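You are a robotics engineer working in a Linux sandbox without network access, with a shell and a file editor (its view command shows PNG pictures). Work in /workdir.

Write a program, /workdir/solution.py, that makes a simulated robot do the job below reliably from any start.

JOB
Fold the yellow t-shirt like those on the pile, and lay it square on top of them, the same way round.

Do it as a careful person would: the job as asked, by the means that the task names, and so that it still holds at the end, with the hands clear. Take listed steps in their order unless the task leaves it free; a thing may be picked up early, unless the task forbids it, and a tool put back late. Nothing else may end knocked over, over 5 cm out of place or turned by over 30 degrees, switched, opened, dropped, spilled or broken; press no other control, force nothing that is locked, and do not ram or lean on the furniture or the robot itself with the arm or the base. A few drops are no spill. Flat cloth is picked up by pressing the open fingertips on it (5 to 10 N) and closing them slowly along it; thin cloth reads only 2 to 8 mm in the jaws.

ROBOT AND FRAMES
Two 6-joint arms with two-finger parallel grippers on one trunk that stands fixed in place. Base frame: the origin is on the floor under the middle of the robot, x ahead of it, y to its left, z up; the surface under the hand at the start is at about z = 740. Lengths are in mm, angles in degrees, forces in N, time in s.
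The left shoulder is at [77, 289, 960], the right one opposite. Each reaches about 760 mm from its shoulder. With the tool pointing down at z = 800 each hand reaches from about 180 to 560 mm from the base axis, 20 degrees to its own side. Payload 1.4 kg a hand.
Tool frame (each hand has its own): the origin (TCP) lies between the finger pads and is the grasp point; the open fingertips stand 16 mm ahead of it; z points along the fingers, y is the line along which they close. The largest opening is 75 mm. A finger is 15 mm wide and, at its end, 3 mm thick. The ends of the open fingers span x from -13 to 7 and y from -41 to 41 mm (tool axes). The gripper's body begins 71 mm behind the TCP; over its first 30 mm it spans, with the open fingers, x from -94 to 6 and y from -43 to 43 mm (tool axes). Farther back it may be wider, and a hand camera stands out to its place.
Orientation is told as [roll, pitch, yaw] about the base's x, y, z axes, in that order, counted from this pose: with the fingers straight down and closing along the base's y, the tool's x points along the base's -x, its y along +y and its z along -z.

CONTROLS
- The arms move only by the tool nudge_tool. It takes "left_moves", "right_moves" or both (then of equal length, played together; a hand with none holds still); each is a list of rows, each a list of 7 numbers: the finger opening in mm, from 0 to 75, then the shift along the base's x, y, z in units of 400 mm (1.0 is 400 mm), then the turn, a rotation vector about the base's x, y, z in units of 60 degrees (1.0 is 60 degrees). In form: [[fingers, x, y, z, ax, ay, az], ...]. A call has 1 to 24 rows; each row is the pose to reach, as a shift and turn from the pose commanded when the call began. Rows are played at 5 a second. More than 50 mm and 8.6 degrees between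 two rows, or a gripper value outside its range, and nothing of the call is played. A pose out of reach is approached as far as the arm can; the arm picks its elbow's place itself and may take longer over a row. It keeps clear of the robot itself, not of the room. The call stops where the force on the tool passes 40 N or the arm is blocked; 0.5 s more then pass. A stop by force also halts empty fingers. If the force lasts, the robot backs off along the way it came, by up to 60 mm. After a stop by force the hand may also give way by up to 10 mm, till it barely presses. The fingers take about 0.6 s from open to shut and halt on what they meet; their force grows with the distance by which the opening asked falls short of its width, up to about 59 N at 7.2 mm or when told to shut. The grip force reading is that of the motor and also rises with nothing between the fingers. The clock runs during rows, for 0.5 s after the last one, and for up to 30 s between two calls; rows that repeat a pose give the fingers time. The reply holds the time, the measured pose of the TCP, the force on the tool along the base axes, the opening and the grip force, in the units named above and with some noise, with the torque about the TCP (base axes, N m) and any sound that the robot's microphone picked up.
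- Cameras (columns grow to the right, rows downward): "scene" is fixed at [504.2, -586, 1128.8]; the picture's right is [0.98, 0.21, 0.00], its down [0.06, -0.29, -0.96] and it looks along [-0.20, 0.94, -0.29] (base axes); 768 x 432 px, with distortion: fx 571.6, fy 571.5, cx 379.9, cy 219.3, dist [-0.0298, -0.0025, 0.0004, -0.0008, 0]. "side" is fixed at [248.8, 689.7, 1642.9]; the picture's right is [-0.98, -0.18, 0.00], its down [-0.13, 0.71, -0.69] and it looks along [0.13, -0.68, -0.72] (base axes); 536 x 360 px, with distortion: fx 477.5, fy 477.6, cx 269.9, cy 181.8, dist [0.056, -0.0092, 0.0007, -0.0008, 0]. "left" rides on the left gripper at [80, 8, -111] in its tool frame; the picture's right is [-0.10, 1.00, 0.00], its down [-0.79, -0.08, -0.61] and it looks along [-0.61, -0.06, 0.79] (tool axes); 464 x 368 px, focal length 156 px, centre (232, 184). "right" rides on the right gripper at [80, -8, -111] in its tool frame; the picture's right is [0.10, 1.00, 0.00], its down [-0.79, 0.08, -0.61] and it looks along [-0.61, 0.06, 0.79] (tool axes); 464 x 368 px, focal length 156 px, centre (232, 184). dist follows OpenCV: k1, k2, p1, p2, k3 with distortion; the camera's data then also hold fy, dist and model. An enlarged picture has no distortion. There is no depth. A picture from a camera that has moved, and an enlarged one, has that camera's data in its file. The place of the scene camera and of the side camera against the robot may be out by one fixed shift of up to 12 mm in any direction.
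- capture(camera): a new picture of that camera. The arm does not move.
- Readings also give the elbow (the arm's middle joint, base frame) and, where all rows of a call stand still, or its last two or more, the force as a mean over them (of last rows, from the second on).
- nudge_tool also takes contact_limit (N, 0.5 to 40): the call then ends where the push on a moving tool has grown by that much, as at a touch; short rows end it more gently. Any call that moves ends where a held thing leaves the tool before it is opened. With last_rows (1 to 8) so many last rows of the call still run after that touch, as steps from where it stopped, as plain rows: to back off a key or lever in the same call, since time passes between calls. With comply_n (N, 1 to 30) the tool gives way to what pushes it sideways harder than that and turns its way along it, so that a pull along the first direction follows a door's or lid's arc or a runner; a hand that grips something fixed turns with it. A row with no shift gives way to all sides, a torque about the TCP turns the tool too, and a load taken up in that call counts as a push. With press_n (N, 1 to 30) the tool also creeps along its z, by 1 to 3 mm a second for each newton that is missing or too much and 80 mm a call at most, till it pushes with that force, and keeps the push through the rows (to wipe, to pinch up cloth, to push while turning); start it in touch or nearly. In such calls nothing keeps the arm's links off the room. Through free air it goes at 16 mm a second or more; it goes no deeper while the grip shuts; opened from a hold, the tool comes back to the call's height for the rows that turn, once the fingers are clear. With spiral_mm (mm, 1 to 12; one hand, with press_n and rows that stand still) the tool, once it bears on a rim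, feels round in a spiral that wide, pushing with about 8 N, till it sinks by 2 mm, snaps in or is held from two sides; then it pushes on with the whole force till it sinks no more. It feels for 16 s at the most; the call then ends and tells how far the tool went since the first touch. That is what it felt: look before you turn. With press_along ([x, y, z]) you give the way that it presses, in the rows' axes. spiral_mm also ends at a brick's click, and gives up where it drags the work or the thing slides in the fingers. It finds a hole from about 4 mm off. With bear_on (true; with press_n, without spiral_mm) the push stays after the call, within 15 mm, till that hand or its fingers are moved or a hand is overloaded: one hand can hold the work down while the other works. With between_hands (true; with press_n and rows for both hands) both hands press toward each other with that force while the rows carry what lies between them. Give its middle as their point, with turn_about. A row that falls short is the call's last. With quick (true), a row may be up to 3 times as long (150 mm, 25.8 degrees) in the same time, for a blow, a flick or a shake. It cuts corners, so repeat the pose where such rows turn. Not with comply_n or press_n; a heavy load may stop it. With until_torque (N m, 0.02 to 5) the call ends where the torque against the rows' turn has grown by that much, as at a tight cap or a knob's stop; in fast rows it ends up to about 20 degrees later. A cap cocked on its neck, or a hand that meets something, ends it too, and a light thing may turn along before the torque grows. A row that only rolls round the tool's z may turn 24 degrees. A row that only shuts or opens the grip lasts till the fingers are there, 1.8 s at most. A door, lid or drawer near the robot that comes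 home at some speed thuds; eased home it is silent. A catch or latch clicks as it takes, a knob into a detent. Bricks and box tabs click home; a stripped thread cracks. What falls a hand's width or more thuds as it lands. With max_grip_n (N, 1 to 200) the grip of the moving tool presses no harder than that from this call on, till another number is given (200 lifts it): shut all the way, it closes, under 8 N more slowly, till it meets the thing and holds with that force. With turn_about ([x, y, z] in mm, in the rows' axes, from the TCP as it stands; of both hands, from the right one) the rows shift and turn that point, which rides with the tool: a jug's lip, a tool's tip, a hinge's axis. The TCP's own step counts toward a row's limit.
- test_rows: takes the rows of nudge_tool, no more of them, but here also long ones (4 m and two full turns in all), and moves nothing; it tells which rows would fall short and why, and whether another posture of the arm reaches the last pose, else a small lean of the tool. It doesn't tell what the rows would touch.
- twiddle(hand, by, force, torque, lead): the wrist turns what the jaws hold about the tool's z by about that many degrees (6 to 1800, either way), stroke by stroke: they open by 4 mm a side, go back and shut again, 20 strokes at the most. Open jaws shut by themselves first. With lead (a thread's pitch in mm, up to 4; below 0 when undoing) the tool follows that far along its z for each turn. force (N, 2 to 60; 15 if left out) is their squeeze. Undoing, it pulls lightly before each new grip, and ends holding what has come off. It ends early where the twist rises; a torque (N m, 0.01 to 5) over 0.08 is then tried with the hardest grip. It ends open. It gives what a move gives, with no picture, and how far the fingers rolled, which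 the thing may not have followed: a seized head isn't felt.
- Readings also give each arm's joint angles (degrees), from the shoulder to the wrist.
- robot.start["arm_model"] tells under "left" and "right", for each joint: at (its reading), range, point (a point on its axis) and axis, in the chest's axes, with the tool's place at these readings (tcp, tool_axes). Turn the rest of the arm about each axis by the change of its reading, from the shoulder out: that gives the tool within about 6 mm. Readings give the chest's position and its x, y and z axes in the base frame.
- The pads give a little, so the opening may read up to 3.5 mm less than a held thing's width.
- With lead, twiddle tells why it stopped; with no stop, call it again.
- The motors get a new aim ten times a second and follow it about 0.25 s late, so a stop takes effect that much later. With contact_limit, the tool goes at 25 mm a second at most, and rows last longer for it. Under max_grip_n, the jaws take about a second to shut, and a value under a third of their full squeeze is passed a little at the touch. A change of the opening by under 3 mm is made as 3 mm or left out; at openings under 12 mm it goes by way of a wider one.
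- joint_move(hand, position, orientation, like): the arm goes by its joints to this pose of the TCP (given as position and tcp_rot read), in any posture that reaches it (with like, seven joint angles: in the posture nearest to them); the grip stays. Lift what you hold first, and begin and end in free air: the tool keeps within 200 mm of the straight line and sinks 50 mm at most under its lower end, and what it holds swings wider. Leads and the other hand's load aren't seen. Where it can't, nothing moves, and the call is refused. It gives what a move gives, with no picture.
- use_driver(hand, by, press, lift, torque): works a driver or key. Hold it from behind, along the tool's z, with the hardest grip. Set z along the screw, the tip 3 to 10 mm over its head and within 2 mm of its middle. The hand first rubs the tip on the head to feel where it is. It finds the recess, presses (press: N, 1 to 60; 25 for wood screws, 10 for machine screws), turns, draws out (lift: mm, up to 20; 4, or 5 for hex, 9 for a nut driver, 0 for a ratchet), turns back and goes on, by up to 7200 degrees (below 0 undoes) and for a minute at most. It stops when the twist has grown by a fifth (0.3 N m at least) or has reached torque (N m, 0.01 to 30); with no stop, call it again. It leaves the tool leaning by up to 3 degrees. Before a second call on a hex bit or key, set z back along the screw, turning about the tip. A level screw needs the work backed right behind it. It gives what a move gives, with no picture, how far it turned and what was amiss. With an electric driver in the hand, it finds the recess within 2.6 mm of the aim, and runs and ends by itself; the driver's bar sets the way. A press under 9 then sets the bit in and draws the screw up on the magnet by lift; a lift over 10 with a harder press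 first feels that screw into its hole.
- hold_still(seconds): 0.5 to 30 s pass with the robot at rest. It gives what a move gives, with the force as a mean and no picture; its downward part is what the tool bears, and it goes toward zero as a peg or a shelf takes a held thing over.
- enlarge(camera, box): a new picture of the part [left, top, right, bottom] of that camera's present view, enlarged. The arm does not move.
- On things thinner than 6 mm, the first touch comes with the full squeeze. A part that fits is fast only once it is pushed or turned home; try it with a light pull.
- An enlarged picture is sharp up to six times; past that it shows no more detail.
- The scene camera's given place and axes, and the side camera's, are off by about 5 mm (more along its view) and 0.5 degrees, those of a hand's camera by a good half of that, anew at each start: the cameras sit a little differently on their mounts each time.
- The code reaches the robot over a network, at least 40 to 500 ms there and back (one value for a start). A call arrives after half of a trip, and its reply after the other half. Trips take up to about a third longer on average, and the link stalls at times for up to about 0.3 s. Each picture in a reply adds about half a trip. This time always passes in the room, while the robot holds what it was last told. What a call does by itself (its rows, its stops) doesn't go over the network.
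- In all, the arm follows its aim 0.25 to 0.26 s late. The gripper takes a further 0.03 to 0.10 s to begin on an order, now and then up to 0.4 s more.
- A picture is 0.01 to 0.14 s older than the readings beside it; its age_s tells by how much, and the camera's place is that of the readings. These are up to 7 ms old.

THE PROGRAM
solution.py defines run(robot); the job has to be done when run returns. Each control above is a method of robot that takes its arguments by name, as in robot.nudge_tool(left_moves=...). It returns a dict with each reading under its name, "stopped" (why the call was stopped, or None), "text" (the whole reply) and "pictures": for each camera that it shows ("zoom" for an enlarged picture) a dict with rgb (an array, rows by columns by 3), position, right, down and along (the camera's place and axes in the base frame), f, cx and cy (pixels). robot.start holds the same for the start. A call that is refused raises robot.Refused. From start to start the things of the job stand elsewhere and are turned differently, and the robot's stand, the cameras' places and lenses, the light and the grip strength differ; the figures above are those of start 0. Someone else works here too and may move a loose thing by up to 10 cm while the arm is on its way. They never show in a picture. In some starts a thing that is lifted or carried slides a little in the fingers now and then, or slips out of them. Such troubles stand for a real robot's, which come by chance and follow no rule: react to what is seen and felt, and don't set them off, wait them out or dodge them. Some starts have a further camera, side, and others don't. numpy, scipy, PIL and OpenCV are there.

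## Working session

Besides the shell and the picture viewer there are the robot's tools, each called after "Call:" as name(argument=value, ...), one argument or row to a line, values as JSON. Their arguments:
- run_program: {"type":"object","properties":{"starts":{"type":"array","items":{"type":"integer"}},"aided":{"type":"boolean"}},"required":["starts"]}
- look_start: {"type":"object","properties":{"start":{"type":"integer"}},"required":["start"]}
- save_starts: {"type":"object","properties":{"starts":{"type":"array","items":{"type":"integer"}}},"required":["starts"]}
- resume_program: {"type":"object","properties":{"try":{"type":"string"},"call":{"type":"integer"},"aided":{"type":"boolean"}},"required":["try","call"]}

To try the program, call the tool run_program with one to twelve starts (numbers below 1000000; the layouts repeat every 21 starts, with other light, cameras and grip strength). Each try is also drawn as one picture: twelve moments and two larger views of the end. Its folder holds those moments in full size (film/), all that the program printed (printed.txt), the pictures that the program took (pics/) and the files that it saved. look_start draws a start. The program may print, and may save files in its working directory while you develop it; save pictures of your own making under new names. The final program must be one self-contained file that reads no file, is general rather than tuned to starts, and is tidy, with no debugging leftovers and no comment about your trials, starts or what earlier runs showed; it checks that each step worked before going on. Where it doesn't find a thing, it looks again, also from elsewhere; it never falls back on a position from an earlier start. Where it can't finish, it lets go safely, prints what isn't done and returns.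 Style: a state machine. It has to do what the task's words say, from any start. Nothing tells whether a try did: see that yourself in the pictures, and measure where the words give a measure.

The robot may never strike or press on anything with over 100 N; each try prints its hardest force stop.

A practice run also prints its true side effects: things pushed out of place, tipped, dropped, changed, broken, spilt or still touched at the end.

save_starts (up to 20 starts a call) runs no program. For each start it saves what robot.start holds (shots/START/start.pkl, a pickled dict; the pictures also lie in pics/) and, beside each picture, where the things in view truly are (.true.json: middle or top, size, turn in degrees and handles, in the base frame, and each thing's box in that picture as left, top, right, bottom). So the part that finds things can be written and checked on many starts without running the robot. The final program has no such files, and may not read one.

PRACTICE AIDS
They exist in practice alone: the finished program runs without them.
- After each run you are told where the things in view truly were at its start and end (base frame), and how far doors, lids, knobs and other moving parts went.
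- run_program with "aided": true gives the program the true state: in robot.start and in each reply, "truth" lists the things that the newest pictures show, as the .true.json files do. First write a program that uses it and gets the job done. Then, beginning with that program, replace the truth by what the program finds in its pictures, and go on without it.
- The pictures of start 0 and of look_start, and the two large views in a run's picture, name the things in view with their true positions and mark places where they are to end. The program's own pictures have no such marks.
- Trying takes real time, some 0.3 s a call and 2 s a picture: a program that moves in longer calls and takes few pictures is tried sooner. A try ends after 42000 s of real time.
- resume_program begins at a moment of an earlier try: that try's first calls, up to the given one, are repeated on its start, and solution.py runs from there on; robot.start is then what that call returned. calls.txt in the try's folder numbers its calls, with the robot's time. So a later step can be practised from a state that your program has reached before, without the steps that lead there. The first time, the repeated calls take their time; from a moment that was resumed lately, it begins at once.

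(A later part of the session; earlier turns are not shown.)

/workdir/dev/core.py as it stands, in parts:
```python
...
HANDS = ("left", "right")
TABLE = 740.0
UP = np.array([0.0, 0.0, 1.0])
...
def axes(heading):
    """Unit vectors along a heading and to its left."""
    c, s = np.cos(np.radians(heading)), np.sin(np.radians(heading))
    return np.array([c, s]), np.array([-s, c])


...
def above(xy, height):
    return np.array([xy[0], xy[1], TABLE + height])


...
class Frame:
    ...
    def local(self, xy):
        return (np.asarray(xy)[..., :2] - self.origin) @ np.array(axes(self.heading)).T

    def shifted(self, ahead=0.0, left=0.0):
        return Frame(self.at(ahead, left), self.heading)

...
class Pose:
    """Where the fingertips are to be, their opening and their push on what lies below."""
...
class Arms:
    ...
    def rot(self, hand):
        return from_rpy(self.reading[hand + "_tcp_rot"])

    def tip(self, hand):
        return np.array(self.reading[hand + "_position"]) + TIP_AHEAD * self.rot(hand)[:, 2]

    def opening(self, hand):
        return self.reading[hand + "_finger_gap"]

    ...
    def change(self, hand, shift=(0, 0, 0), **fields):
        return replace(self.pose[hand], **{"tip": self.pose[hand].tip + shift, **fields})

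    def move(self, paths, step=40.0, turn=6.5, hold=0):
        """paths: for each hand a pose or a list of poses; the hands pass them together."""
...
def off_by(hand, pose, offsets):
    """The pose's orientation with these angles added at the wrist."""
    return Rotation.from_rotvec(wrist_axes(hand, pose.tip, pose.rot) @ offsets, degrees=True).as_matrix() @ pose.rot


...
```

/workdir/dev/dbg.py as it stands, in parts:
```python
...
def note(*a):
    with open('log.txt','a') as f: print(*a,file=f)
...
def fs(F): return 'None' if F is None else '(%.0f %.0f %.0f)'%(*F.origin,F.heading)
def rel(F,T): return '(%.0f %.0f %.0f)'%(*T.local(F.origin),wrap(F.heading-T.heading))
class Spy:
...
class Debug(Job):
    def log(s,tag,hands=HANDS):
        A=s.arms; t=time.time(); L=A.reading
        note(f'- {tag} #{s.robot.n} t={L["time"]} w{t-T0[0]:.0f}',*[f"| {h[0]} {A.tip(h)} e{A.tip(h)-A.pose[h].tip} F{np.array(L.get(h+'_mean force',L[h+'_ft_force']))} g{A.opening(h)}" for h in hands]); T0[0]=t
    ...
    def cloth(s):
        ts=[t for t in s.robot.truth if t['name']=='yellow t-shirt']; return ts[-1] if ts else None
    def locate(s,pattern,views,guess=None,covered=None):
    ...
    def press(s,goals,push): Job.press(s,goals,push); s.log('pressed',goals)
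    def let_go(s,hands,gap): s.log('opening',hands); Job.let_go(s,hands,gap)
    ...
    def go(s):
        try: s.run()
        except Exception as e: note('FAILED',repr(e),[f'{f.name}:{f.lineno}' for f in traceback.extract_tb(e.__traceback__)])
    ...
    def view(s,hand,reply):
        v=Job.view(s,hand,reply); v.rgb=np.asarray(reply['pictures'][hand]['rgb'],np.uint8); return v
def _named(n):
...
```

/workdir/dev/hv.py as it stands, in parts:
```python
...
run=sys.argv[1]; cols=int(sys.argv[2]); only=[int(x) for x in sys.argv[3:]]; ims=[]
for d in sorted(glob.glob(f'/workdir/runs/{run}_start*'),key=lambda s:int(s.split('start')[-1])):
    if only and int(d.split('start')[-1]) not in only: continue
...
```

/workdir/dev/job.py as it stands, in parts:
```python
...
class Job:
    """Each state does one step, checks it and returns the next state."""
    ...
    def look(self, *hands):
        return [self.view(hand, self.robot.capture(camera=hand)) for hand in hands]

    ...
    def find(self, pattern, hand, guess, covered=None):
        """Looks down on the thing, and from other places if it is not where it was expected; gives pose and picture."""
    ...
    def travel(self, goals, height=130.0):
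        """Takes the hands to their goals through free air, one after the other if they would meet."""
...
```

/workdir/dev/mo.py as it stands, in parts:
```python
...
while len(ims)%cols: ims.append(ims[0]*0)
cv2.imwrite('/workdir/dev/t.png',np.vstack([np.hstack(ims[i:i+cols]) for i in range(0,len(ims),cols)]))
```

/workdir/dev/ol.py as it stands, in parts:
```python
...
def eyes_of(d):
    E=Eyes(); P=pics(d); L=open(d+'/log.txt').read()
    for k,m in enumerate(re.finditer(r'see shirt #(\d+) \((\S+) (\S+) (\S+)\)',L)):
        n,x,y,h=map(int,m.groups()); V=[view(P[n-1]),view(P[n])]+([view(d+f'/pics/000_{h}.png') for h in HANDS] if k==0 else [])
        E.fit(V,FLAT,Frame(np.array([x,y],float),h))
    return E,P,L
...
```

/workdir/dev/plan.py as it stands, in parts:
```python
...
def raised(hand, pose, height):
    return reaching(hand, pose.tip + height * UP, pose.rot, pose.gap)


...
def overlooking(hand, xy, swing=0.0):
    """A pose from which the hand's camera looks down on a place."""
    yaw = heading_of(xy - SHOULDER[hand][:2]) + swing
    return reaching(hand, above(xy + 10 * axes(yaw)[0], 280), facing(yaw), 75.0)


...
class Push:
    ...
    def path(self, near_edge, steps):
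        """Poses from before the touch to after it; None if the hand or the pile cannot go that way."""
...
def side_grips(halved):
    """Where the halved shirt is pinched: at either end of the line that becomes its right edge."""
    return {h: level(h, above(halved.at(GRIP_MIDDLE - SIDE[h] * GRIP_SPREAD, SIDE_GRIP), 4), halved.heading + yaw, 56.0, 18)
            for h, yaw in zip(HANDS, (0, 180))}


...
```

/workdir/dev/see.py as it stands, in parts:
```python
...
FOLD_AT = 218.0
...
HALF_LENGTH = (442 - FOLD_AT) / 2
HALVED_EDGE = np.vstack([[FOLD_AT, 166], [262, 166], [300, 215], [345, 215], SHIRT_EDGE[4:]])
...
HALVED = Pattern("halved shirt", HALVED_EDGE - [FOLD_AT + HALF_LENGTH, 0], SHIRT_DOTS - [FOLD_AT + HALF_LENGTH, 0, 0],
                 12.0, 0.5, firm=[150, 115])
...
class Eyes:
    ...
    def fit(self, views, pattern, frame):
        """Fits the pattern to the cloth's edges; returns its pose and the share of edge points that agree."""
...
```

Call:
run_program(
  starts=[105,106,107,108,109,110,111,113,116,118,120,124],
  aided=true,
)

```text
start 105: the program ran to its end; ended at 236 s after 92 calls; force stops 0; side effects: none; picture: runs/015_start105/film.png
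truly, at the start (base frame, mm): yellow t-shirt middle [469.0, 71.0, 742.0], its own corners (two of the hem, then the upper outer ends) [[229.0, 225.0, 742.0], [247.0, -107.0, 742.0], [597.0, -175.0, 743.0], [571.0, 329.0, 743.0]], the middle of its top edge [672.0, 82.0, 742.0], 100% lying open; folded yellow t-shirt middle [460.0, -406.0, 771.0], turned -65.0 degrees; folded yellow t-shirt middle [457.0, -405.0, 750.0], turned -67.0 degrees
truly, at the end (base frame, mm): yellow t-shirt middle [469.0, -404.0, 796.0], its own corners (two of the hem, then the upper outer ends) [[572.0, -352.0, 782.0], [539.0, -429.0, 794.0], [478.0, -354.0, 799.0], [527.0, -409.0, 782.0]], the middle of its top edge [567.0, -370.0, 794.0], 27% lying open; folded yellow t-shirt middle [466.0, -409.0, 771.0], turned -67.0 degrees; folded yellow t-shirt middle [453.0, -414.0, 750.0], turned -69.0 degrees

start 106: the program ran to its end; ended at 261 s after 109 calls; force stops 0; side effects: none; picture: runs/015_start106/film.png
truly, at the start (base frame, mm): yellow t-shirt middle [438.0, -22.0, 742.0], its own corners (two of the hem, then the upper outer ends) [[182.0, 103.0, 742.0], [238.0, -225.0, 742.0], [594.0, -252.0, 742.0], [508.0, 246.0, 743.0]], the middle of its top edge [638.0, 12.0, 742.0], 100% lying open; folded yellow t-shirt middle [479.0, -461.0, 771.0], turned -68.0 degrees; folded yellow t-shirt middle [476.0, -457.0, 750.0], turned -71.0 degrees
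truly, at the end (base frame, mm): yellow t-shirt middle [475.0, -466.0, 796.0], its own corners (two of the hem, then the upper outer ends) [[557.0, -437.0, 783.0], [570.0, -476.0, 783.0], [507.0, -411.0, 807.0], [535.0, -458.0, 783.0]], the middle of its top edge [583.0, -442.0, 783.0], 26% lying open; folded yellow t-shirt middle [483.0, -449.0, 750.0], turned -68.0 degrees; folded yellow t-shirt middle [497.0, -469.0, 771.0], turned -74.0 degrees

start 107: the program ran to its end; ended at 187 s after 82 calls; force stops 0; side effects: none; picture: runs/015_start107/film.png
truly, at the start (base frame, mm): yellow t-shirt middle [509.0, 69.0, 742.0], its own corners (two of the hem, then the upper outer ends) [[323.0, 285.0, 742.0], [245.0, -38.0, 742.0], [562.0, -203.0, 743.0], [679.0, 288.0, 743.0]], the middle of its top edge [706.0, 22.0, 742.0], 100% lying open; folded yellow t-shirt middle [335.0, -360.0, 771.0], turned -66.0 degrees; folded yellow t-shirt middle [332.0, -359.0, 750.0], turned -68.0 degrees
truly, at the end (base frame, mm): yellow t-shirt middle [330.0, -358.0, 795.0], its own corners (two of the hem, then the upper outer ends) [[414.0, -338.0, 783.0], [423.0, -361.0, 783.0], [347.0, -309.0, 791.0], [361.0, -395.0, 783.0]], the middle of its top edge [434.0, -324.0, 784.0], 27% lying open; folded yellow t-shirt middle [349.0, -361.0, 771.0], turned -72.0 degrees; folded yellow t-shirt middle [354.0, -360.0, 750.0], turned -71.0 degrees

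start 108: the program crashed; ended at 0 s after 0 calls; force stops 0; side effects: none; picture: runs/015_start108/film.png
truly, at the start (base frame, mm): yellow t-shirt middle [546.0, 49.0, 742.0], its own corners (two of the hem, then the upper outer ends) [[313.0, 213.0, 742.0], [317.0, -120.0, 742.0], [664.0, -202.0, 743.0], [658.0, 302.0, 743.0]], the middle of its top edge [749.0, 51.0, 742.0], 100% lying open; folded yellow t-shirt middle [378.0, -323.0, 771.0], turned -71.0 degrees; folded yellow t-shirt middle [376.0, -317.0, 750.0], turned -74.0 degrees
truly, at the end (base frame, mm): yellow t-shirt middle [546.0, 49.0, 742.0], its own corners (two of the hem, then the upper outer ends) [[313.0, 213.0, 742.0], [317.0, -120.0, 742.0], [664.0, -202.0, 743.0], [658.0, 302.0, 743.0]], the middle of its top edge [749.0, 51.0, 742.0], 100% lying open; folded yellow t-shirt middle [378.0, -323.0, 771.0], turned -71.0 degrees; folded yellow t-shirt middle [376.0, -317.0, 750.0], turned -74.0 degrees
Traceback (most recent call last):
  File "solution.py", line 1075, in run
    V=VAR[layout(robot)]; note(V); LEAD=V[0]; TURN_AT=V[1:3]; END_AT,END_LEAN=V[3:5]
      ~~~^^^^^^^^^^^^^^^
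KeyError: 18

start 109: the program ran to its end; ended at 215 s after 101 calls; force stops 1, the hardest at 40 N; side effects: none; picture: runs/015_start109/film.png
truly, at the start (base frame, mm): yellow t-shirt middle [501.0, 123.0, 742.0], its own corners (two of the hem, then the upper outer ends) [[298.0, 324.0, 742.0], [246.0, -5.0, 742.0], [575.0, -144.0, 743.0], [654.0, 354.0, 743.0]], the middle of its top edge [701.0, 91.0, 742.0], 100% lying open; folded yellow t-shirt middle [365.0, -300.0, 771.0], turned -57.0 degrees; folded yellow t-shirt middle [360.0, -301.0, 750.0], turned -59.0 degrees
truly, at the end (base frame, mm): yellow t-shirt middle [346.0, -322.0, 799.0], its own corners (two of the hem, then the upper outer ends) [[442.0, -297.0, 783.0], [421.0, -313.0, 789.0], [360.0, -269.0, 805.0], [387.0, -348.0, 783.0]], the middle of its top edge [443.0, -276.0, 788.0], 24% lying open; folded yellow t-shirt middle [350.0, -317.0, 771.0], turned -64.0 degrees; folded yellow t-shirt middle [350.0, -319.0, 750.0], turned -65.0 degrees

start 110: the program ran to its end; ended at 197 s after 76 calls; force stops 0; side effects: none; picture: runs/015_start110/film.png
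truly, at the start (base frame, mm): yellow t-shirt middle [492.0, 46.0, 742.0], its own corners (two of the hem, then the upper outer ends) [[278.0, 235.0, 742.0], [245.0, -96.0, 742.0], [581.0, -216.0, 743.0], [631.0, 286.0, 743.0]], the middle of its top edge [694.0, 26.0, 742.0], 100% lying open; folded yellow t-shirt middle [551.0, -382.0, 771.0], turned -108.0 degrees; folded yellow t-shirt middle [550.0, -377.0, 750.0], turned -110.0 degrees
truly, at the end (base frame, mm): yellow t-shirt middle [532.0, -381.0, 798.0], its own corners (two of the hem, then the upper outer ends) [[613.0, -427.0, 783.0], [591.0, -455.0, 783.0], [588.0, -365.0, 802.0], [514.0, -404.0, 783.0]], the middle of its top edge [624.0, -427.0, 788.0], 25% lying open; folded yellow t-shirt middle [548.0, -392.0, 771.0], turned -120.0 degrees; folded yellow t-shirt middle [542.0, -383.0, 750.0], turned -121.0 degrees

start 111: the program crashed; ended at 0 s after 0 calls; force stops 0; side effects: none; picture: runs/015_start111/film.png
truly, at the start (base frame, mm): yellow t-shirt middle [480.0, 128.0, 742.0], its own corners (two of the hem, then the upper outer ends) [[249.0, 295.0, 742.0], [248.0, -38.0, 742.0], [594.0, -125.0, 743.0], [595.0, 380.0, 743.0]], the middle of its top edge [683.0, 127.0, 742.0], 100% lying open; folded yellow t-shirt middle [318.0, -354.0, 771.0], turned -73.0 degrees; folded yellow t-shirt middle [316.0, -347.0, 750.0], turned -75.0 degrees
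truly, at the end (base frame, mm): yellow t-shirt middle [480.0, 128.0, 742.0], its own corners (two of the hem, then the upper outer ends) [[249.0, 295.0, 742.0], [248.0, -38.0, 742.0], [594.0, -125.0, 743.0], [595.0, 380.0, 743.0]], the middle of its top edge [683.0, 127.0, 742.0], 100% lying open; folded yellow t-shirt middle [318.0, -354.0, 771.0], turned -73.0 degrees; folded yellow t-shirt middle [316.0, -347.0, 750.0], turned -75.0 degrees
Traceback (most recent call last):
  File "solution.py", line 1075, in run
    V=VAR[layout(robot)]; note(V); LEAD=V[0]; TURN_AT=V[1:3]; END_AT,END_LEAN=V[3:5]
      ~~~^^^^^^^^^^^^^^^
KeyError: 16

start 113: the program ran to its end; ended at 154 s after 69 calls; force stops 0; side effects: none; picture: runs/015_start113/film.png
truly, at the start (base frame, mm): yellow t-shirt middle [501.0, 146.0, 742.0], its own corners (two of the hem, then the upper outer ends) [[250.0, 281.0, 742.0], [293.0, -49.0, 742.0], [647.0, -90.0, 743.0], [582.0, 410.0, 743.0]], the middle of its top edge [702.0, 172.0, 742.0], 100% lying open; folded yellow t-shirt middle [453.0, -330.0, 771.0], turned -89.0 degrees; folded yellow t-shirt middle [451.0, -327.0, 750.0], turned -91.0 degrees
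truly, at the end (base frame, mm): yellow t-shirt middle [444.0, -335.0, 795.0], its own corners (two of the hem, then the upper outer ends) [[516.0, -354.0, 783.0], [540.0, -382.0, 783.0], [483.0, -292.0, 798.0], [492.0, -363.0, 782.0]], the middle of its top edge [558.0, -324.0, 783.0], 29% lying open; folded yellow t-shirt middle [451.0, -344.0, 771.0], turned -87.0 degrees; folded yellow t-shirt middle [444.0, -345.0, 750.0], turned -94.0 degrees

start 116: the program ran to its end; ended at 157 s after 76 calls; force stops 0; side effects: tee pile was pushed out of place; picture: runs/015_start116/film.png
truly, at the start (base frame, mm): yellow t-shirt middle [507.0, 160.0, 742.0], its own corners (two of the hem, then the upper outer ends) [[230.0, 227.0, 742.0], [355.0, -81.0, 742.0], [708.0, -31.0, 742.0], [518.0, 437.0, 742.0]], the middle of its top edge [695.0, 236.0, 742.0], 100% lying open; folded yellow t-shirt middle [539.0, -257.0, 771.0], turned -78.0 degrees; folded yellow t-shirt middle [538.0, -248.0, 750.0], turned -81.0 degrees
truly, at the end (base frame, mm): yellow t-shirt middle [408.0, -188.0, 798.0], its own corners (two of the hem, then the upper outer ends) [[419.0, -279.0, 783.0], [446.0, -276.0, 787.0], [459.0, -210.0, 790.0], [357.0, -233.0, 782.0]], the middle of its top edge [465.0, -277.0, 793.0], 24% lying open; folded yellow t-shirt middle [416.0, -206.0, 771.0], turned -151.0 degrees; folded yellow t-shirt middle [414.0, -203.0, 750.0], turned -153.0 degrees
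Not done: grip halved (could not find the halved shirt)
Not done: return pile (could not find the pile)

start 118: the program ran to its end; ended at 170 s after 74 calls; force stops 0; side effects: none; picture: runs/015_start118/film.png
truly, at the start (base frame, mm): yellow t-shirt middle [541.0, -59.0, 742.0], its own corners (two of the hem, then the upper outer ends) [[301.0, 95.0, 742.0], [319.0, -238.0, 742.0], [670.0, -304.0, 743.0], [642.0, 199.0, 743.0]], the middle of its top edge [744.0, -48.0, 742.0], 100% lying open; folded yellow t-shirt middle [385.0, -458.0, 771.0], turned -117.0 degrees; folded yellow t-shirt middle [383.0, -449.0, 750.0], turned -120.0 degrees
truly, at the end (base frame, mm): yellow t-shirt middle [372.0, -444.0, 796.0], its own corners (two of the hem, then the upper outer ends) [[438.0, -484.0, 783.0], [424.0, -514.0, 787.0], [432.0, -428.0, 796.0], [374.0, -479.0, 782.0]], the middle of its top edge [464.0, -499.0, 783.0], 27% lying open; folded yellow t-shirt middle [389.0, -457.0, 771.0], turned -119.0 degrees; folded yellow t-shirt middle [387.0, -459.0, 750.0], turned -120.0 degrees
Not done: grip halved (could not find the halved shirt)

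start 120: the program ran to its end; ended at 192 s after 84 calls; force stops 0; side effects: none; picture: runs/015_start120/film.png
truly, at the start (base frame, mm): yellow t-shirt middle [515.0, -30.0, 742.0], its own corners (two of the hem, then the upper outer ends) [[267.0, 111.0, 742.0], [303.0, -220.0, 742.0], [656.0, -268.0, 743.0], [602.0, 234.0, 743.0]], the middle of its top edge [717.0, -8.0, 742.0], 100% lying open; folded yellow t-shirt middle [484.0, -490.0, 771.0], turned -69.0 degrees; folded yellow t-shirt middle [482.0, -487.0, 750.0], turned -71.0 degrees
truly, at the end (base frame, mm): yellow t-shirt middle [467.0, -492.0, 796.0], its own corners (two of the hem, then the upper outer ends) [[564.0, -460.0, 786.0], [550.0, -495.0, 783.0], [484.0, -446.0, 804.0], [507.0, -510.0, 783.0]], the middle of its top edge [573.0, -473.0, 789.0], 27% lying open; folded yellow t-shirt middle [466.0, -488.0, 771.0], turned -77.0 degrees; folded yellow t-shirt middle [465.0, -483.0, 750.0], turned -79.0 degrees

start 124: the program crashed; ended at 0 s after 0 calls; force stops 0; side effects: none; picture: runs/015_start124/film.png
truly, at the start (base frame, mm): yellow t-shirt middle [463.0, 18.0, 742.0], its own corners (two of the hem, then the upper outer ends) [[201.0, 131.0, 742.0], [273.0, -194.0, 742.0], [630.0, -203.0, 743.0], [520.0, 289.0, 743.0]], the middle of its top edge [661.0, 62.0, 742.0], 100% lying open; folded yellow t-shirt middle [474.0, -481.0, 771.0], turned -77.0 degrees; folded yellow t-shirt middle [473.0, -472.0, 750.0], turned -79.0 degrees
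truly, at the end (base frame, mm): yellow t-shirt middle [463.0, 18.0, 742.0], its own corners (two of the hem, then the upper outer ends) [[201.0, 131.0, 742.0], [273.0, -194.0, 742.0], [630.0, -203.0, 743.0], [520.0, 289.0, 743.0]], the middle of its top edge [661.0, 62.0, 742.0], 100% lying open; folded yellow t-shirt middle [474.0, -481.0, 771.0], turned -77.0 degrees; folded yellow t-shirt middle [473.0, -472.0, 750.0], turned -79.0 degrees
Traceback (most recent call last):
  File "solution.py", line 1075, in run
    V=VAR[layout(robot)]; note(V); LEAD=V[0]; TURN_AT=V[1:3]; END_AT,END_LEAN=V[3:5]
      ~~~^^^^^^^^^^^^^^^
KeyError: 14
```

```bash
cd /workdir; cat > dev/lg.sh <<'EOF'
#!/bin/bash
# lg.sh run regex [width]
for d in $(ls -d /workdir/runs/$1_start* | sort -V); do [ -f $d/log.txt ] || continue; echo "## ${d##*start}"; grep -E "$2" $d/log.txt | cut -c1-${3:-230}; done
EOF
chmod +x dev/lg.sh; dev/lg.sh 015 "^\(|^ON|^END|STOP|FAILED|TROUBLE|see halved" 260
cat > dev/pv.py <<'EOF'
import cv2,glob,numpy as np,sys,os
# pv.py run cols names...
run,cols=sys.argv[1],int(sys.argv[2]); ims=[]
for d in sorted(glob.glob(f'/workdir/runs/{run}_start*'),key=lambda s:int(s.split('start')[-1])):
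    for n in sys.argv[3:]:
        for f in sorted(glob.glob(f'{d}/{n}.png')):
            o=cv2.imread(f); cv2.putText(o,d.split('start')[-1]+' '+os.path.basename(f)[:-4]+' '+open(d+'/log.txt').readline()[:44].replace(' ','').strip(),(3,13),0,.42,(0,0,255),1); ims.append(o)
while len(ims)%cols: ims.append(ims[0]*0)
cv2.imwrite('/workdir/dev/t.png',np.vstack([np.hstack(ims[i:i+cols]) for i in range(0,len(ims),cols)]))
EOF
python3 dev/pv.py 015 4 fold patted
```

```text
## 105
((40, 20, 2), 108, 162, -76, 27, 1)
see halved shirt #43 (488 163 -51) 0.45 0.98 moved (-4 -2 1) corners [  72.  154.   46. -114.  -17. -179.   14.  178.] neck [96.  1.] top 769.0
see halved shirt #46 (483 167 -52) 0.70 0.90 moved (-7 -1 -1) corners [  77.  156.   55. -112.   -7. -178.   18.  180.] neck [102.   4.] top 769.0
ON fold pile err (-1 7 1) stack (10 6 -2) print (9 6 -3) 0.83 over 10 [118.  13.  59. -49.  30.  46.  54. -24.] neck [107.  -2.] centre [3. 3.] 797.0 top 820.0
ON patted pile err (-1 7 1) stack (7 5 -5) print (8 6 -3) 0.83 over 10 [118.  12.  60. -48.  31.  46.  54. -24.] neck [107.  -3.] centre [3. 4.] 796.0 top 820.0
END (466 -409 23) (0 -4 -3)
## 106
((25, 12, 2), 108, 162, -76, 15, 1)
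see halved shirt #36 (495 155 -55) 0.55 0.97 moved (7 -1 -3) corners [  64.  150.   62. -159.   -7. -191.   -9.  179.] neck [97. -1.] top 770.0
see halved shirt #39 (487 151 -54) 0.64 0.85 moved (-1 -9 1) corners [  68.  158.   61. -151.   -8. -182.   -6.  188.] neck [98.  6.] top 770.0
ON fold pile err (-6 1 -0) stack (-13 3 -2) print (-10 7 -4) 0.91 over 20 [ 67.  15.  68. -25.  25.  54.  40.   2.] neck [90.  3.] centre [-20.  10.] 796.0 top 820.0
ON patted pile err (-6 1 -0) stack (-9 5 -2) print (-9 8 -4) 0.91 over 20 [ 67.  15.  68. -26.  25.  54.  40.   2.] neck [91.  4.] centre [-20.  10.] 796.0 top 820.0
END (497 -469 16) (10 -15 -7)
## 107
((40, 20, 2), 108, 162, -76, 15, 0)
see halved shirt #43 (489 156 -50) 0.49 0.97 moved (3 -6 2) corners [  79.  169.   54. -148.  -10. -175.    2.  175.] neck [106.   1.] top 766.0
see halved shirt #46 (488 158 -49) 0.65 0.78 moved (-3 1 1) corners [  84.  167.   55. -149.   -9. -176.    7.  174.] neck [109.  -1.] top 766.0
ON fold pile err (-8 7 1) stack (-11 5 -1) print (-8 20 1) 0.92 over 20 [ 71.   2.  73. -23.  17.  51.   3. -36.] neck [93.  8.] centre [-15.   8.] 795.0 top 819.0
END (349 -361 18) (10 -5 -7)
## 109
((40, 20, 2), 108, 162, -76, 15, 0)
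STOP 30 ["left joints allow a turn about the tool's z of: [120.0, -120.0]", "right joints allow a turn about the tool's z of: [130.0, -110.0]", 'stops so far: 1, the hardest at 40 N', 'stopped in row 11 (right hand): the force on the tool passed its limit at 4
TROUBLE draw_pile Halted('stopped in row 11 (right hand): the force on the tool passed its limit at 40 N (the readings are from after the stop); the commanded pose is now the mea ['run:761', 'f:1046', 'draw_pile:939', 'move:265', 'play:292']
see halved shirt #68 (497 156 -51) 0.58 1.00 moved (7 0 1) corners [  49.  167.   57. -158.  -20. -176.   -4.  176.] neck [99. -2.] top 769.0
see halved shirt #71 (491 153 -50) 0.64 0.82 moved (-2 -6 1) corners [  53.  173.   56. -153.  -21. -170.    0.  182.] neck [100.   2.] top 769.0
ON fold pile err (-1 1 0) stack (-1 1 -1) print (7 9 -2) 0.89 over 6 [ 92. -22.  67. -27.  30.  38.  21. -45.] neck [102.  -4.] centre [-6. -4.] 799.0 top 826.0
END (350 -317 26) (-21 -6 -7)
## 110
((25, 12, 2), 108, 162, -82, 27, 0)
see halved shirt #35 (502 158 -48) 0.52 1.00 moved (8 6 4) corners [  84.  155.   56. -132.   -7. -184.  -11.  175.] neck [106.   3.] top 771.0
see halved shirt #38 (496 162 -47) 0.69 0.79 moved (-7 -1 0) corners [  92.  156.   61. -131.   -2. -183.   -3.  176.] neck [113.   4.] top 771.0
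ON fold pile err (-10 3 0) stack (-19 3 -1) print (-20 12 5) 0.82 over 32 [ 74.   2.  70. -34.  22.  42. -22. -29.] neck [84.  6.] centre [-19.  -1.] 799.0 top 827.0
END (548 -392 -30) (-3 -13 -13)
## 113
((25, 12, 2), 115, 150, -76, 15, 0)
see halved shirt #35 (485 157 -53) 0.49 1.00 moved (-1 -8 -1) corners [  60.  180.   50. -141.  -16. -167.   17.  200.] neck [99.  3.] top 771.0
see halved shirt #38 (480 163 -52) 0.65 0.85 moved (-8 -0 1) corners [  71.  178.   55. -142.  -12. -166.   29.  200.] neck [107.   1.] top 771.0
ON fold pile err (4 6 2) stack (5 4 2) print (11 19 1) 0.92 over 10 [ 64. -14.  87. -43.  34.  49.  39. -22.] neck [107.  14.] centre [-7. 10.] 795.0 top 818.0
END (451 -344 3) (-7 -14 -1)
## 116
((25, 12, 2), 95, 162, -70, 27, 0)
see halved shirt #43 (500 160 -48) 0.54 0.93 moved (6 6 4) corners [  78.  167.   86. -158.  -11. -196.   -3.  168.] neck [109.   1.] top 772.0
see halved shirt #46 (501 157 -47) 0.63 0.80 moved (3 -1 1) corners [  79.  166.   80. -158.  -17. -194.   -2.  169.] neck [106.   0.] top 772.0
STOP 57 ["right hand out of reach, approached as far as the arm can: row 1 (row 1: the arm can't take that pose from this posture; short by 0.0 mm and 4.0 degrees)", "left joints allow a turn about the tool's z of: [120.0, -50.0]", "right joints allow a turn a
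TROUBLE fold_onto_pile Halted('a pose was out of reach') ['run:761', 'f:1046', 'fold_onto_pile:959', 'let_go:1029', 'let_go:868', 'move:265', 'play:292']
see halved shirt #61 None 0.27
see halved shirt #63 None 0.13
see halved shirt #65 None 0.29
see halved shirt #67 None 0.25
TROUBLE grip_halved Unfinished('could not find the halved shirt') ['run:761', 'f:1046', 'grip_halved:946', 'find:812']
TROUBLE return_pile Unfinished('could not find the pile') ['run:761', 'f:1046', 'return_pile:970', 'find_pile:815', 'find:812']
END (416 -206 -61) (-113 79 -74)
## 118
((25, 12, 2), 100, 170, -76, 27, 1)
see halved shirt #35 (492 160 -50) 0.48 0.99 moved (1 -1 2) corners [  66.  168.   34. -138.    1. -168.   -8.  181.] neck [100.   2.] top 766.0
see halved shirt #38 (491 165 -49) 0.66 0.84 moved (-4 2 1) corners [  73.  165.   37. -141.    4. -170.   -2.  179.] neck [105.  -1.] top 766.0
STOP 49 ["right hand out of reach, approached as far as the arm can: row 1 (row 1: the arm can't take that pose from this posture; short by 0.0 mm and 3.0 degrees)", "left joints allow a turn about the tool's z of: [120.0, -30.0]", "right joints allow a turn a
TROUBLE fold_onto_pile Halted('a pose was out of reach') ['run:761', 'f:1046', 'fold_onto_pile:959', 'let_go:1029', 'let_go:868', 'move:265', 'play:292']
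see halved shirt #53 None 0.23
see halved shirt #55 None 0.12
see halved shirt #57 None 0.26
see halved shirt #59 None 0.22
TROUBLE grip_halved Unfinished('could not find the halved shirt') ['run:761', 'f:1046', 'grip_halved:946', 'find:812']
END (389 -457 -29) (9 -0 -3)
## 120
((25, 12, 2), 100, 170, -76, 27, 1)
see halved shirt #36 (482 170 -52) 0.39 0.95 moved (-14 -3 0) corners [  83.  154.   51. -155.   -7. -176.   -6.  175.] neck [109.  -0.] top 768.0
see halved shirt #39 (484 166 -52) 0.65 0.87 moved (5 -1 -1) corners [  77.  155.   48. -154.  -10. -175.  -12.  176.] neck [105.   1.] top 768.0
ON fold pile err (1 2 1) stack (9 3 1) print (8 -3 -1) 0.90 over 4 [102.   4.  83. -23.  26.  37.  34. -32.] neck [106. -11.] centre [-1. -5.] 796.0 top 819.0
ON patted pile err (1 2 1) stack (9 5 1) print (8 -1 -1) 0.91 over 4 [102.   4.  79. -27.  27.  36.  34. -32.] neck [108. -11.] centre [-0. -4.] 796.0 top 819.0
END (466 -488 13) (-20 12 -10)
```

View /workdir/dev/t.png

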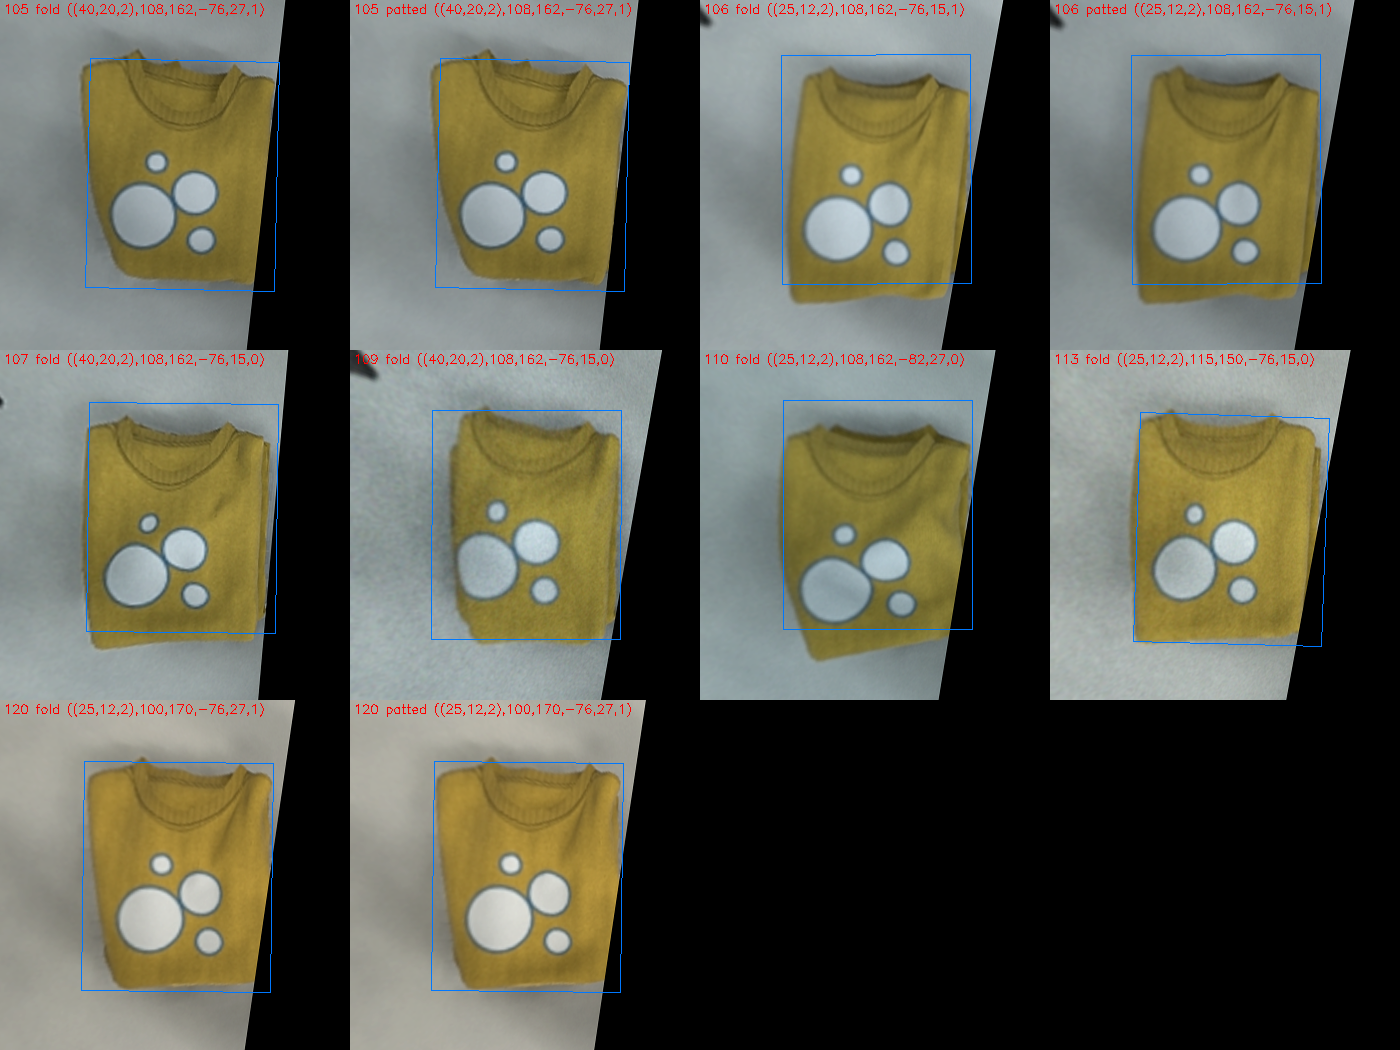

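```bash
cd /workdir; ls runs/015_start110/pics | tr '\n' ' '; grep -A12 "== grip_halved" runs/015_start110/log.txt | cut -c1-200;  grep -A12 "== grip_halved" runs/015_start105/log.txt | cut -c1-200 | grep -v "^see\|^ON"; grep STOP runs/015_start109/log.txt runs/015_start116/log.txt runs/015_start118/log.txt| sed 's/.*\] (/(/' | cut -c1-300;  grep STOP runs/015_start109/log.txt | cut -c 400-
```

```text
000_left.json 000_left.png 000_right.json 000_right.png 000_scene.json 000_scene.png 000_side.json 000_side.png 002_left.json 002_left.png 003_right.json 003_right.png 006_left.json 006_left.png 007_right.json 007_right.png 022_right.json 022_right.png 024_right.json 024_right.png 032_right.json 032_right.png 035_right.json 035_right.png 043_right.json 043_right.png 045_left.json 045_left.png 048_left.json 048_left.png 049_right.json 049_right.png 059_left.json 059_left.png 060_right.json 060_right.png 069_right.json 069_right.png 070_scene.json 070_scene.png 071_side.json 071_side.png 072_right.json 072_right.png 081_right.json 081_right.png 090_right.json 090_right.png 097_right.json 097_right.png == grip_halved
see halved shirt #35 (502 158 -48) 0.52 1.00 moved (8 6 4) corners [  84.  155.   56. -132.   -7. -184.  -11.  175.] neck [106.   3.] top 771.0
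see halved shirt #38 (496 162 -47) 0.69 0.79 moved (-7 -1 0) corners [  92.  156.   61. -131.   -2. -183.   -3.  176.] neck [113.   4.] top 771.0
- pressed #40 t=93.0 w103 | l [368. 170. 742.] e[-5.  1. -5.] F[-1. -1. 10.] g55.4 | r [477.  54. 752.] e[-1. -1.  9.] F[ 7.  3. 14.] g56.0
- pinched #42 t=100.0 w210 | l [373. 170. 742.] e[-0. -0. -5.] F[-3. -0.  5.] g6.7 | r [475.  59. 756.] e[-3.  4. 12.] F[ 0. -1.  7.] g6.7
== fold_onto_pile
- opening #48 t=119.5 w489 | l [ 313. -168.  798.] e[ 6. -1.  4.] F[-3. 13.  1.] g4.5 | r [ 392. -301.  801.] e[8. 6. 7.] F[2. 0. 7.] g6.2
== inspect (422 -207 -61)
see pile #52 (418 -199 -62) 0.69 0.64 moved (-9 0 -1) true (17 -3 -1) (19 -3 1)
ON fold pile err (-10 3 0) stack (-19 3 -1) print (-20 12 5) 0.82 over 32 [ 74.   2.  70. -34.  22.  42. -22. -29.] neck [84.  6.] centre [-19.  -1.] 799.0 top 827.0
== return_pile
see pile #55 (417 -201 -62) 0.69 0.79 moved (-8 -2 -1) true (16 -1 -1) (18 -1 1)
push 0/140/16 1.8s
== grip_halved
- pressed #48 t=118.1 w94 | l [355. 185. 744.] e[-6.  1. -4.] F[-1. -1. 11.] g55.1 | r [453.  59. 745.] e[-2. -0.  1.] F[ 5.  3. 12.] g55.4
- pinched #50 t=125.3 w201 | l [359. 184. 745.] e[-3.  0. -3.] F[-3. -0.  6.] g7.1 | r [452.  61. 745.] e[-3.  1.  1.] F[-5. -2.  5.] g6.5
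== fold_onto_pile
- opening #56 t=144.9 w536 | l [ 318. -150.  804.] e[ 8. -2. 10.] F[2. 2. 4.] g4.8 | r [ 385. -287.  795.] e[-2.  4.  1.] F[ 5. -0. -2.] g6.1
== inspect (421 -193 -62)
- pressed #65 t=163.8 w132 | l [ 326. -158.  793.] e[-5.  1. -1.] F[-0. -3. 10.] g58.8 | r [ 391. -282.  789.] e[-2.  1. -5.] F[-0.  0.  6.] g59.8
('left', [433.2, -112.8, 786.2], [6.1, -2.7, -1.2], [43.5, 58.7, 0.0, 64.2, 29.3, 74.8, -1.9]) ('right', [394.2, -277.9, 794.0], [-6.4, 0.4, 6.6], [-1.2, 32.8, 0.0, 107.1, 37.6, 78.3, -6.7]) 13
('left', [308.8, -148.6, 813.5], [-1.3, 1.0, -0.3], [70.0, 56.5, 0.0, 63.3, 42.7, 119.2, 0.6]) ('right', [386.7, -297.1, 810.4], [1.8, -0.5, 0.8], [-8.7, 11.4, 0.0, 139.0, 15.0, 58.6, -114.3]) 1
('left', [303.8, -145.4, 808.0], [1.6, 0.0, 3.3], [69.8, 54.6, 0.0, 67.5, 39.8, 116.7, 0.1]) ('right', [374.6, -298.8, 809.2], [0.5, 0.4, 1.3], [-8.3, 9.6, 0.0, 141.0, 15.4, 60.5, -112.6]) 1
, [43.5, 58.7, 0.0, 64.2, 29.3, 74.8, -1.9]) ('right', [394.2, -277.9, 794.0], [-6.4, 0.4, 6.6], [-1.2, 32.8, 0.0, 107.1, 37.6, 78.3, -6.7]) 13
```

```bash
cd /workdir; grep STOP runs/015_start116/log.txt | cut -c1-600; python3 - <<'EOF'
import re,glob,numpy as np
np.set_printoptions(precision=0,suppress=True,linewidth=200)
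skew={'014_start0':'0','014_start1':'-','014_start2':'++','014_start3':'+++','014_start4':'+','014_start5':'+++','014_start7':'0','014_start9':'0','014_start11':'+++','014_start15':'+','014_start16':'0','014_start20':'0','015_start105':'-','015_start106':'+','015_start107':'+','015_start109':'-','015_start110':'+++','015_start113':'0','015_start120':'-'}
def nums(s): return np.array([float(x) for x in re.findall(r'-?\d+\.?\d*',s)])
for k,v in sorted(skew.items(),key=lambda t:(t[1]!='-',t[1]!='0',len(t[1]))):
    L=open(f'/workdir/runs/{k}/log.txt').read(); out=[]
    for m in re.finditer(r'- (pressed|opening|look) #\d+ t=\S+ w\d+ \| l (\[.*?\]) e(\[.*?\]) F(\[.*?\]) g\S+ \| r (\[.*?\]) e(\[.*?\]) F(\[.*?\])',L):
        l,el,fl,r,er,fr=map(nums,m.groups()[1:])
        if m.group(1)=='pressed' and l[2]<760: out.append('P %3.0f %3.0f (%3.0f)'%(l[2]-740,r[2]-740,r[2]-l[2]))
        if m.group(1)=='pressed' and l[2]>760 and not any('T' in o for o in out): out.append('T %3.0f %3.0f (%3.0f)'%(l[2]-740,r[2]-740,r[2]-l[2]))
        if m.group(1)!='pressed' and l[2]>780: out.append('%s (%3.0f)'%(m.group(1)[0],r[2]-l[2]))
    print('%-13s %-3s'%(k,v),*out,sep=' | ')
EOF
```

```text
STOP 57 ["right hand out of reach, approached as far as the arm can: row 1 (row 1: the arm can't take that pose from this posture; short by 0.0 mm and 4.0 degrees)", "left joints allow a turn about the tool's z of: [120.0, -50.0]", "right joints allow a turn about the tool's z of: [240.0, 0.0]"] ('left', [308.8, -148.6, 813.5], [-1.3, 1.0, -0.3], [70.0, 56.5, 0.0, 63.3, 42.7, 119.2, 0.6]) ('right', [386.7, -297.1, 810.4], [1.8, -0.5, 0.8], [-8.7, 11.4, 0.0, 139.0, 15.0, 58.6, -114.3]) 1
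014_start1    -   | P   4   0 ( -4) | T  42  35 ( -7) | P   6   5 ( -1) | l ( -3) | l ( -5) | o ( -5)
015_start105  -   | P   0   5 (  5) | T  39  35 ( -4) | P   4   5 (  1) | o ( -9)
015_start109  -   | P   3   1 ( -2) | T  45  35 (-10) | P   8   8 (  0) | o (-14)
015_start120  -   | P  -1   0 (  1) | T  34  35 (  1) | P   2   5 (  3) | o (  0)
014_start0    0   | P   0   5 (  5) | T  39  35 ( -4) | P   4   6 (  2) | l ( -4) | l ( -9) | o ( -9)
014_start7    0   | P   0   3 (  3) | T  37  34 ( -3) | P   2   6 (  4) | l ( -4) | l ( -4) | o ( -4)
014_start9    0   | P   3   1 ( -2) | T  41  35 ( -6) | P   4   5 (  1) | l ( -5) | l ( -6) | o ( -6)
014_start16   0   | P   1   3 (  2) | P   7   4 ( -3) | l ( -4) | l (-12) | o (-12)
014_start20   0   | P  -1  -1 (  0) | T  38  36 ( -2) | P   1   9 (  8) | l ( -2) | l ( -5) | o ( -5)
015_start113  0   | P   1   1 (  0) | T  39  36 ( -3) | P   4   5 (  1) | o ( -5)
014_start4    +   | P   2   1 ( -1) | T  42  36 ( -6) | P   8   4 ( -4) | l ( -1) | l ( -8) | o ( -8)
014_start15   +   | P  -1   0 (  1) | T  35  35 (  0) | P   1   4 (  3) | l ( -3) | l ( -4) | o ( -4)
015_start106  +   | P   4   0 ( -4) | T  43  36 ( -7) | P   7   5 ( -2) | o ( -6)
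015_start107  +   | P   0   2 (  2) | T  39  34 ( -5) | P   4   9 (  5) | o (  0)
014_start2    ++  | P   0   2 (  2) | T  39  33 ( -6) | P   3   9 (  6) | l ( -3) | l ( -4) | o ( -4)
014_start3    +++ | P   1   4 (  3) | T  37  32 ( -5) | P   3   8 (  5) | l ( -2) | l ( -1) | o ( -1)
014_start5    +++ | P   0   1 (  1) | T  36  34 ( -2) | P   2  10 (  8) | l ( -2) | l ( -1) | o ( -1)
014_start11   +++ | P   1   9 (  8) | T  42  33 ( -9) | P   4   7 (  3) | l ( -2) | l ( -8) | o ( -8)
015_start110  +++ | P   0   1 (  1) | T  38  35 ( -3) | P   2  12 ( 10) | o (  3)
```

```bash
cd /workdir; python3 - <<'EOF'
p='/workdir/dev/dbg.py'; s=open(p).read()
a=s.index('KEYS='); b=s.index('def fs(')
s=s[:a]+'''PILES=np.array([(457,-405),(476,-457),(332,-359),(376,-317),(360,-301),(550,-377),(316,-347),(428,-309),(451,-327),(427,-303),(432,-445),(538,-248),(451,-305),(383,-449),(449,-394),(482,-487),(342,-310),(463,-368),(407,-446),(473,-472),(442,-390)])
def layout(robot):
    ts=sorted([t for t in robot.start['truth'] if t['name'].startswith('folded')],key=lambda t:t['centre'][2])
    return int(np.argmin(np.linalg.norm(PILES-ts[0]['centre'][:2],axis=1))) if ts else 0
'''+s[b:]
open(p,'w').write(s)
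p='/workdir/dev/plan.py'; s=open(p).read()
s=s.replace("above(xy + 10 * axes(yaw)[0], 280)","above(xy - 25 * axes(yaw)[0], 260)")
open(p,'w').write(s)
EOF
cat > dev/e11.py <<'EOF'
class Panel(Pattern):
    def keeps_shape(s,p): return (np.abs(p[:,0])<150)&(p[:,1]>-50)&(p[:,1]<130)
PANEL=Panel('panel',HALVED_EDGE-[FOLD_AT+HALF_LENGTH,0],HALVED.dots,10.0,0.4)
class Try(Debug):
    def where(s,tag,guess):
        v=s.look(*HANDS); F,a=s.eyes.fit(v,PANEL,guess); A=s.arms; t=s.cloth(); out=[]
        for h in HANDS:
            R=off_by(h,Pose(A.tip(h),A.rot(h),0),A.offsets[h]); y=R[:,1]*np.sign(R[:2,1]@axes(F.heading)[1])
            out+=[h[0],F.local(A.tip(h)),'z%.0f tilt%.0f g%.1f'%(A.tip(h)[2]-TABLE,np.degrees(np.arcsin(y[2])),A.opening(h))]
        note('W',tag,'#%d'%s.robot.n,rel(F,guess),'%.2f'%a,*out,'neck',F.local(t['neck'])); return F
    def draw_pile(s):
        for gap in s.gaps:
            expected,views=s.find(HALVED,'left',s.halved)
            s.travel({h:raised(h,p,50) for h,p in side_grips(expected).items()})
            F=s.halved=s.locate(HALVED,views+s.look(*HANDS),expected) or expected
            g={h:replace(p,gap=gap) for h,p in side_grips(F).items()}
            Job.press(s,g,7); F=s.where(f'{gap} pressed',F)
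            for c in ('scene','side'):
                if c in s.robot.start['pictures']: s.robot.capture(camera=c)
            s.arms.move({h:s.arms.change(h,gap=0) for h in g}); s.arms.move({h:s.arms.change(h,push=0) for h in g},hold=1)
            F=s.where(f'{gap} pinched',F); d=-25*axes(F.heading)[1]
            s.arms.move({h:[s.arms.change(h,8*UP),s.arms.change(h,np.r_[d,10])] for h in g},step=15,hold=1)
            F=s.where(f'{gap} dragged',F.shifted(0,-25)); s.halved=F
            Job.let_go(s,HANDS,40)
def run(robot):
    J=Try(Spy(robot)); k=layout(robot); note((k,)); J.gaps=(56.,40.) if k in (0,2,3,5,9,11) else (40.,56.); J.go()
EOF
dev/mk.sh dev/core.py dev/see.py dev/plan.py dev/job.py dev/dbg.py dev/e11.py
```

```text
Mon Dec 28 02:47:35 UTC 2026
```

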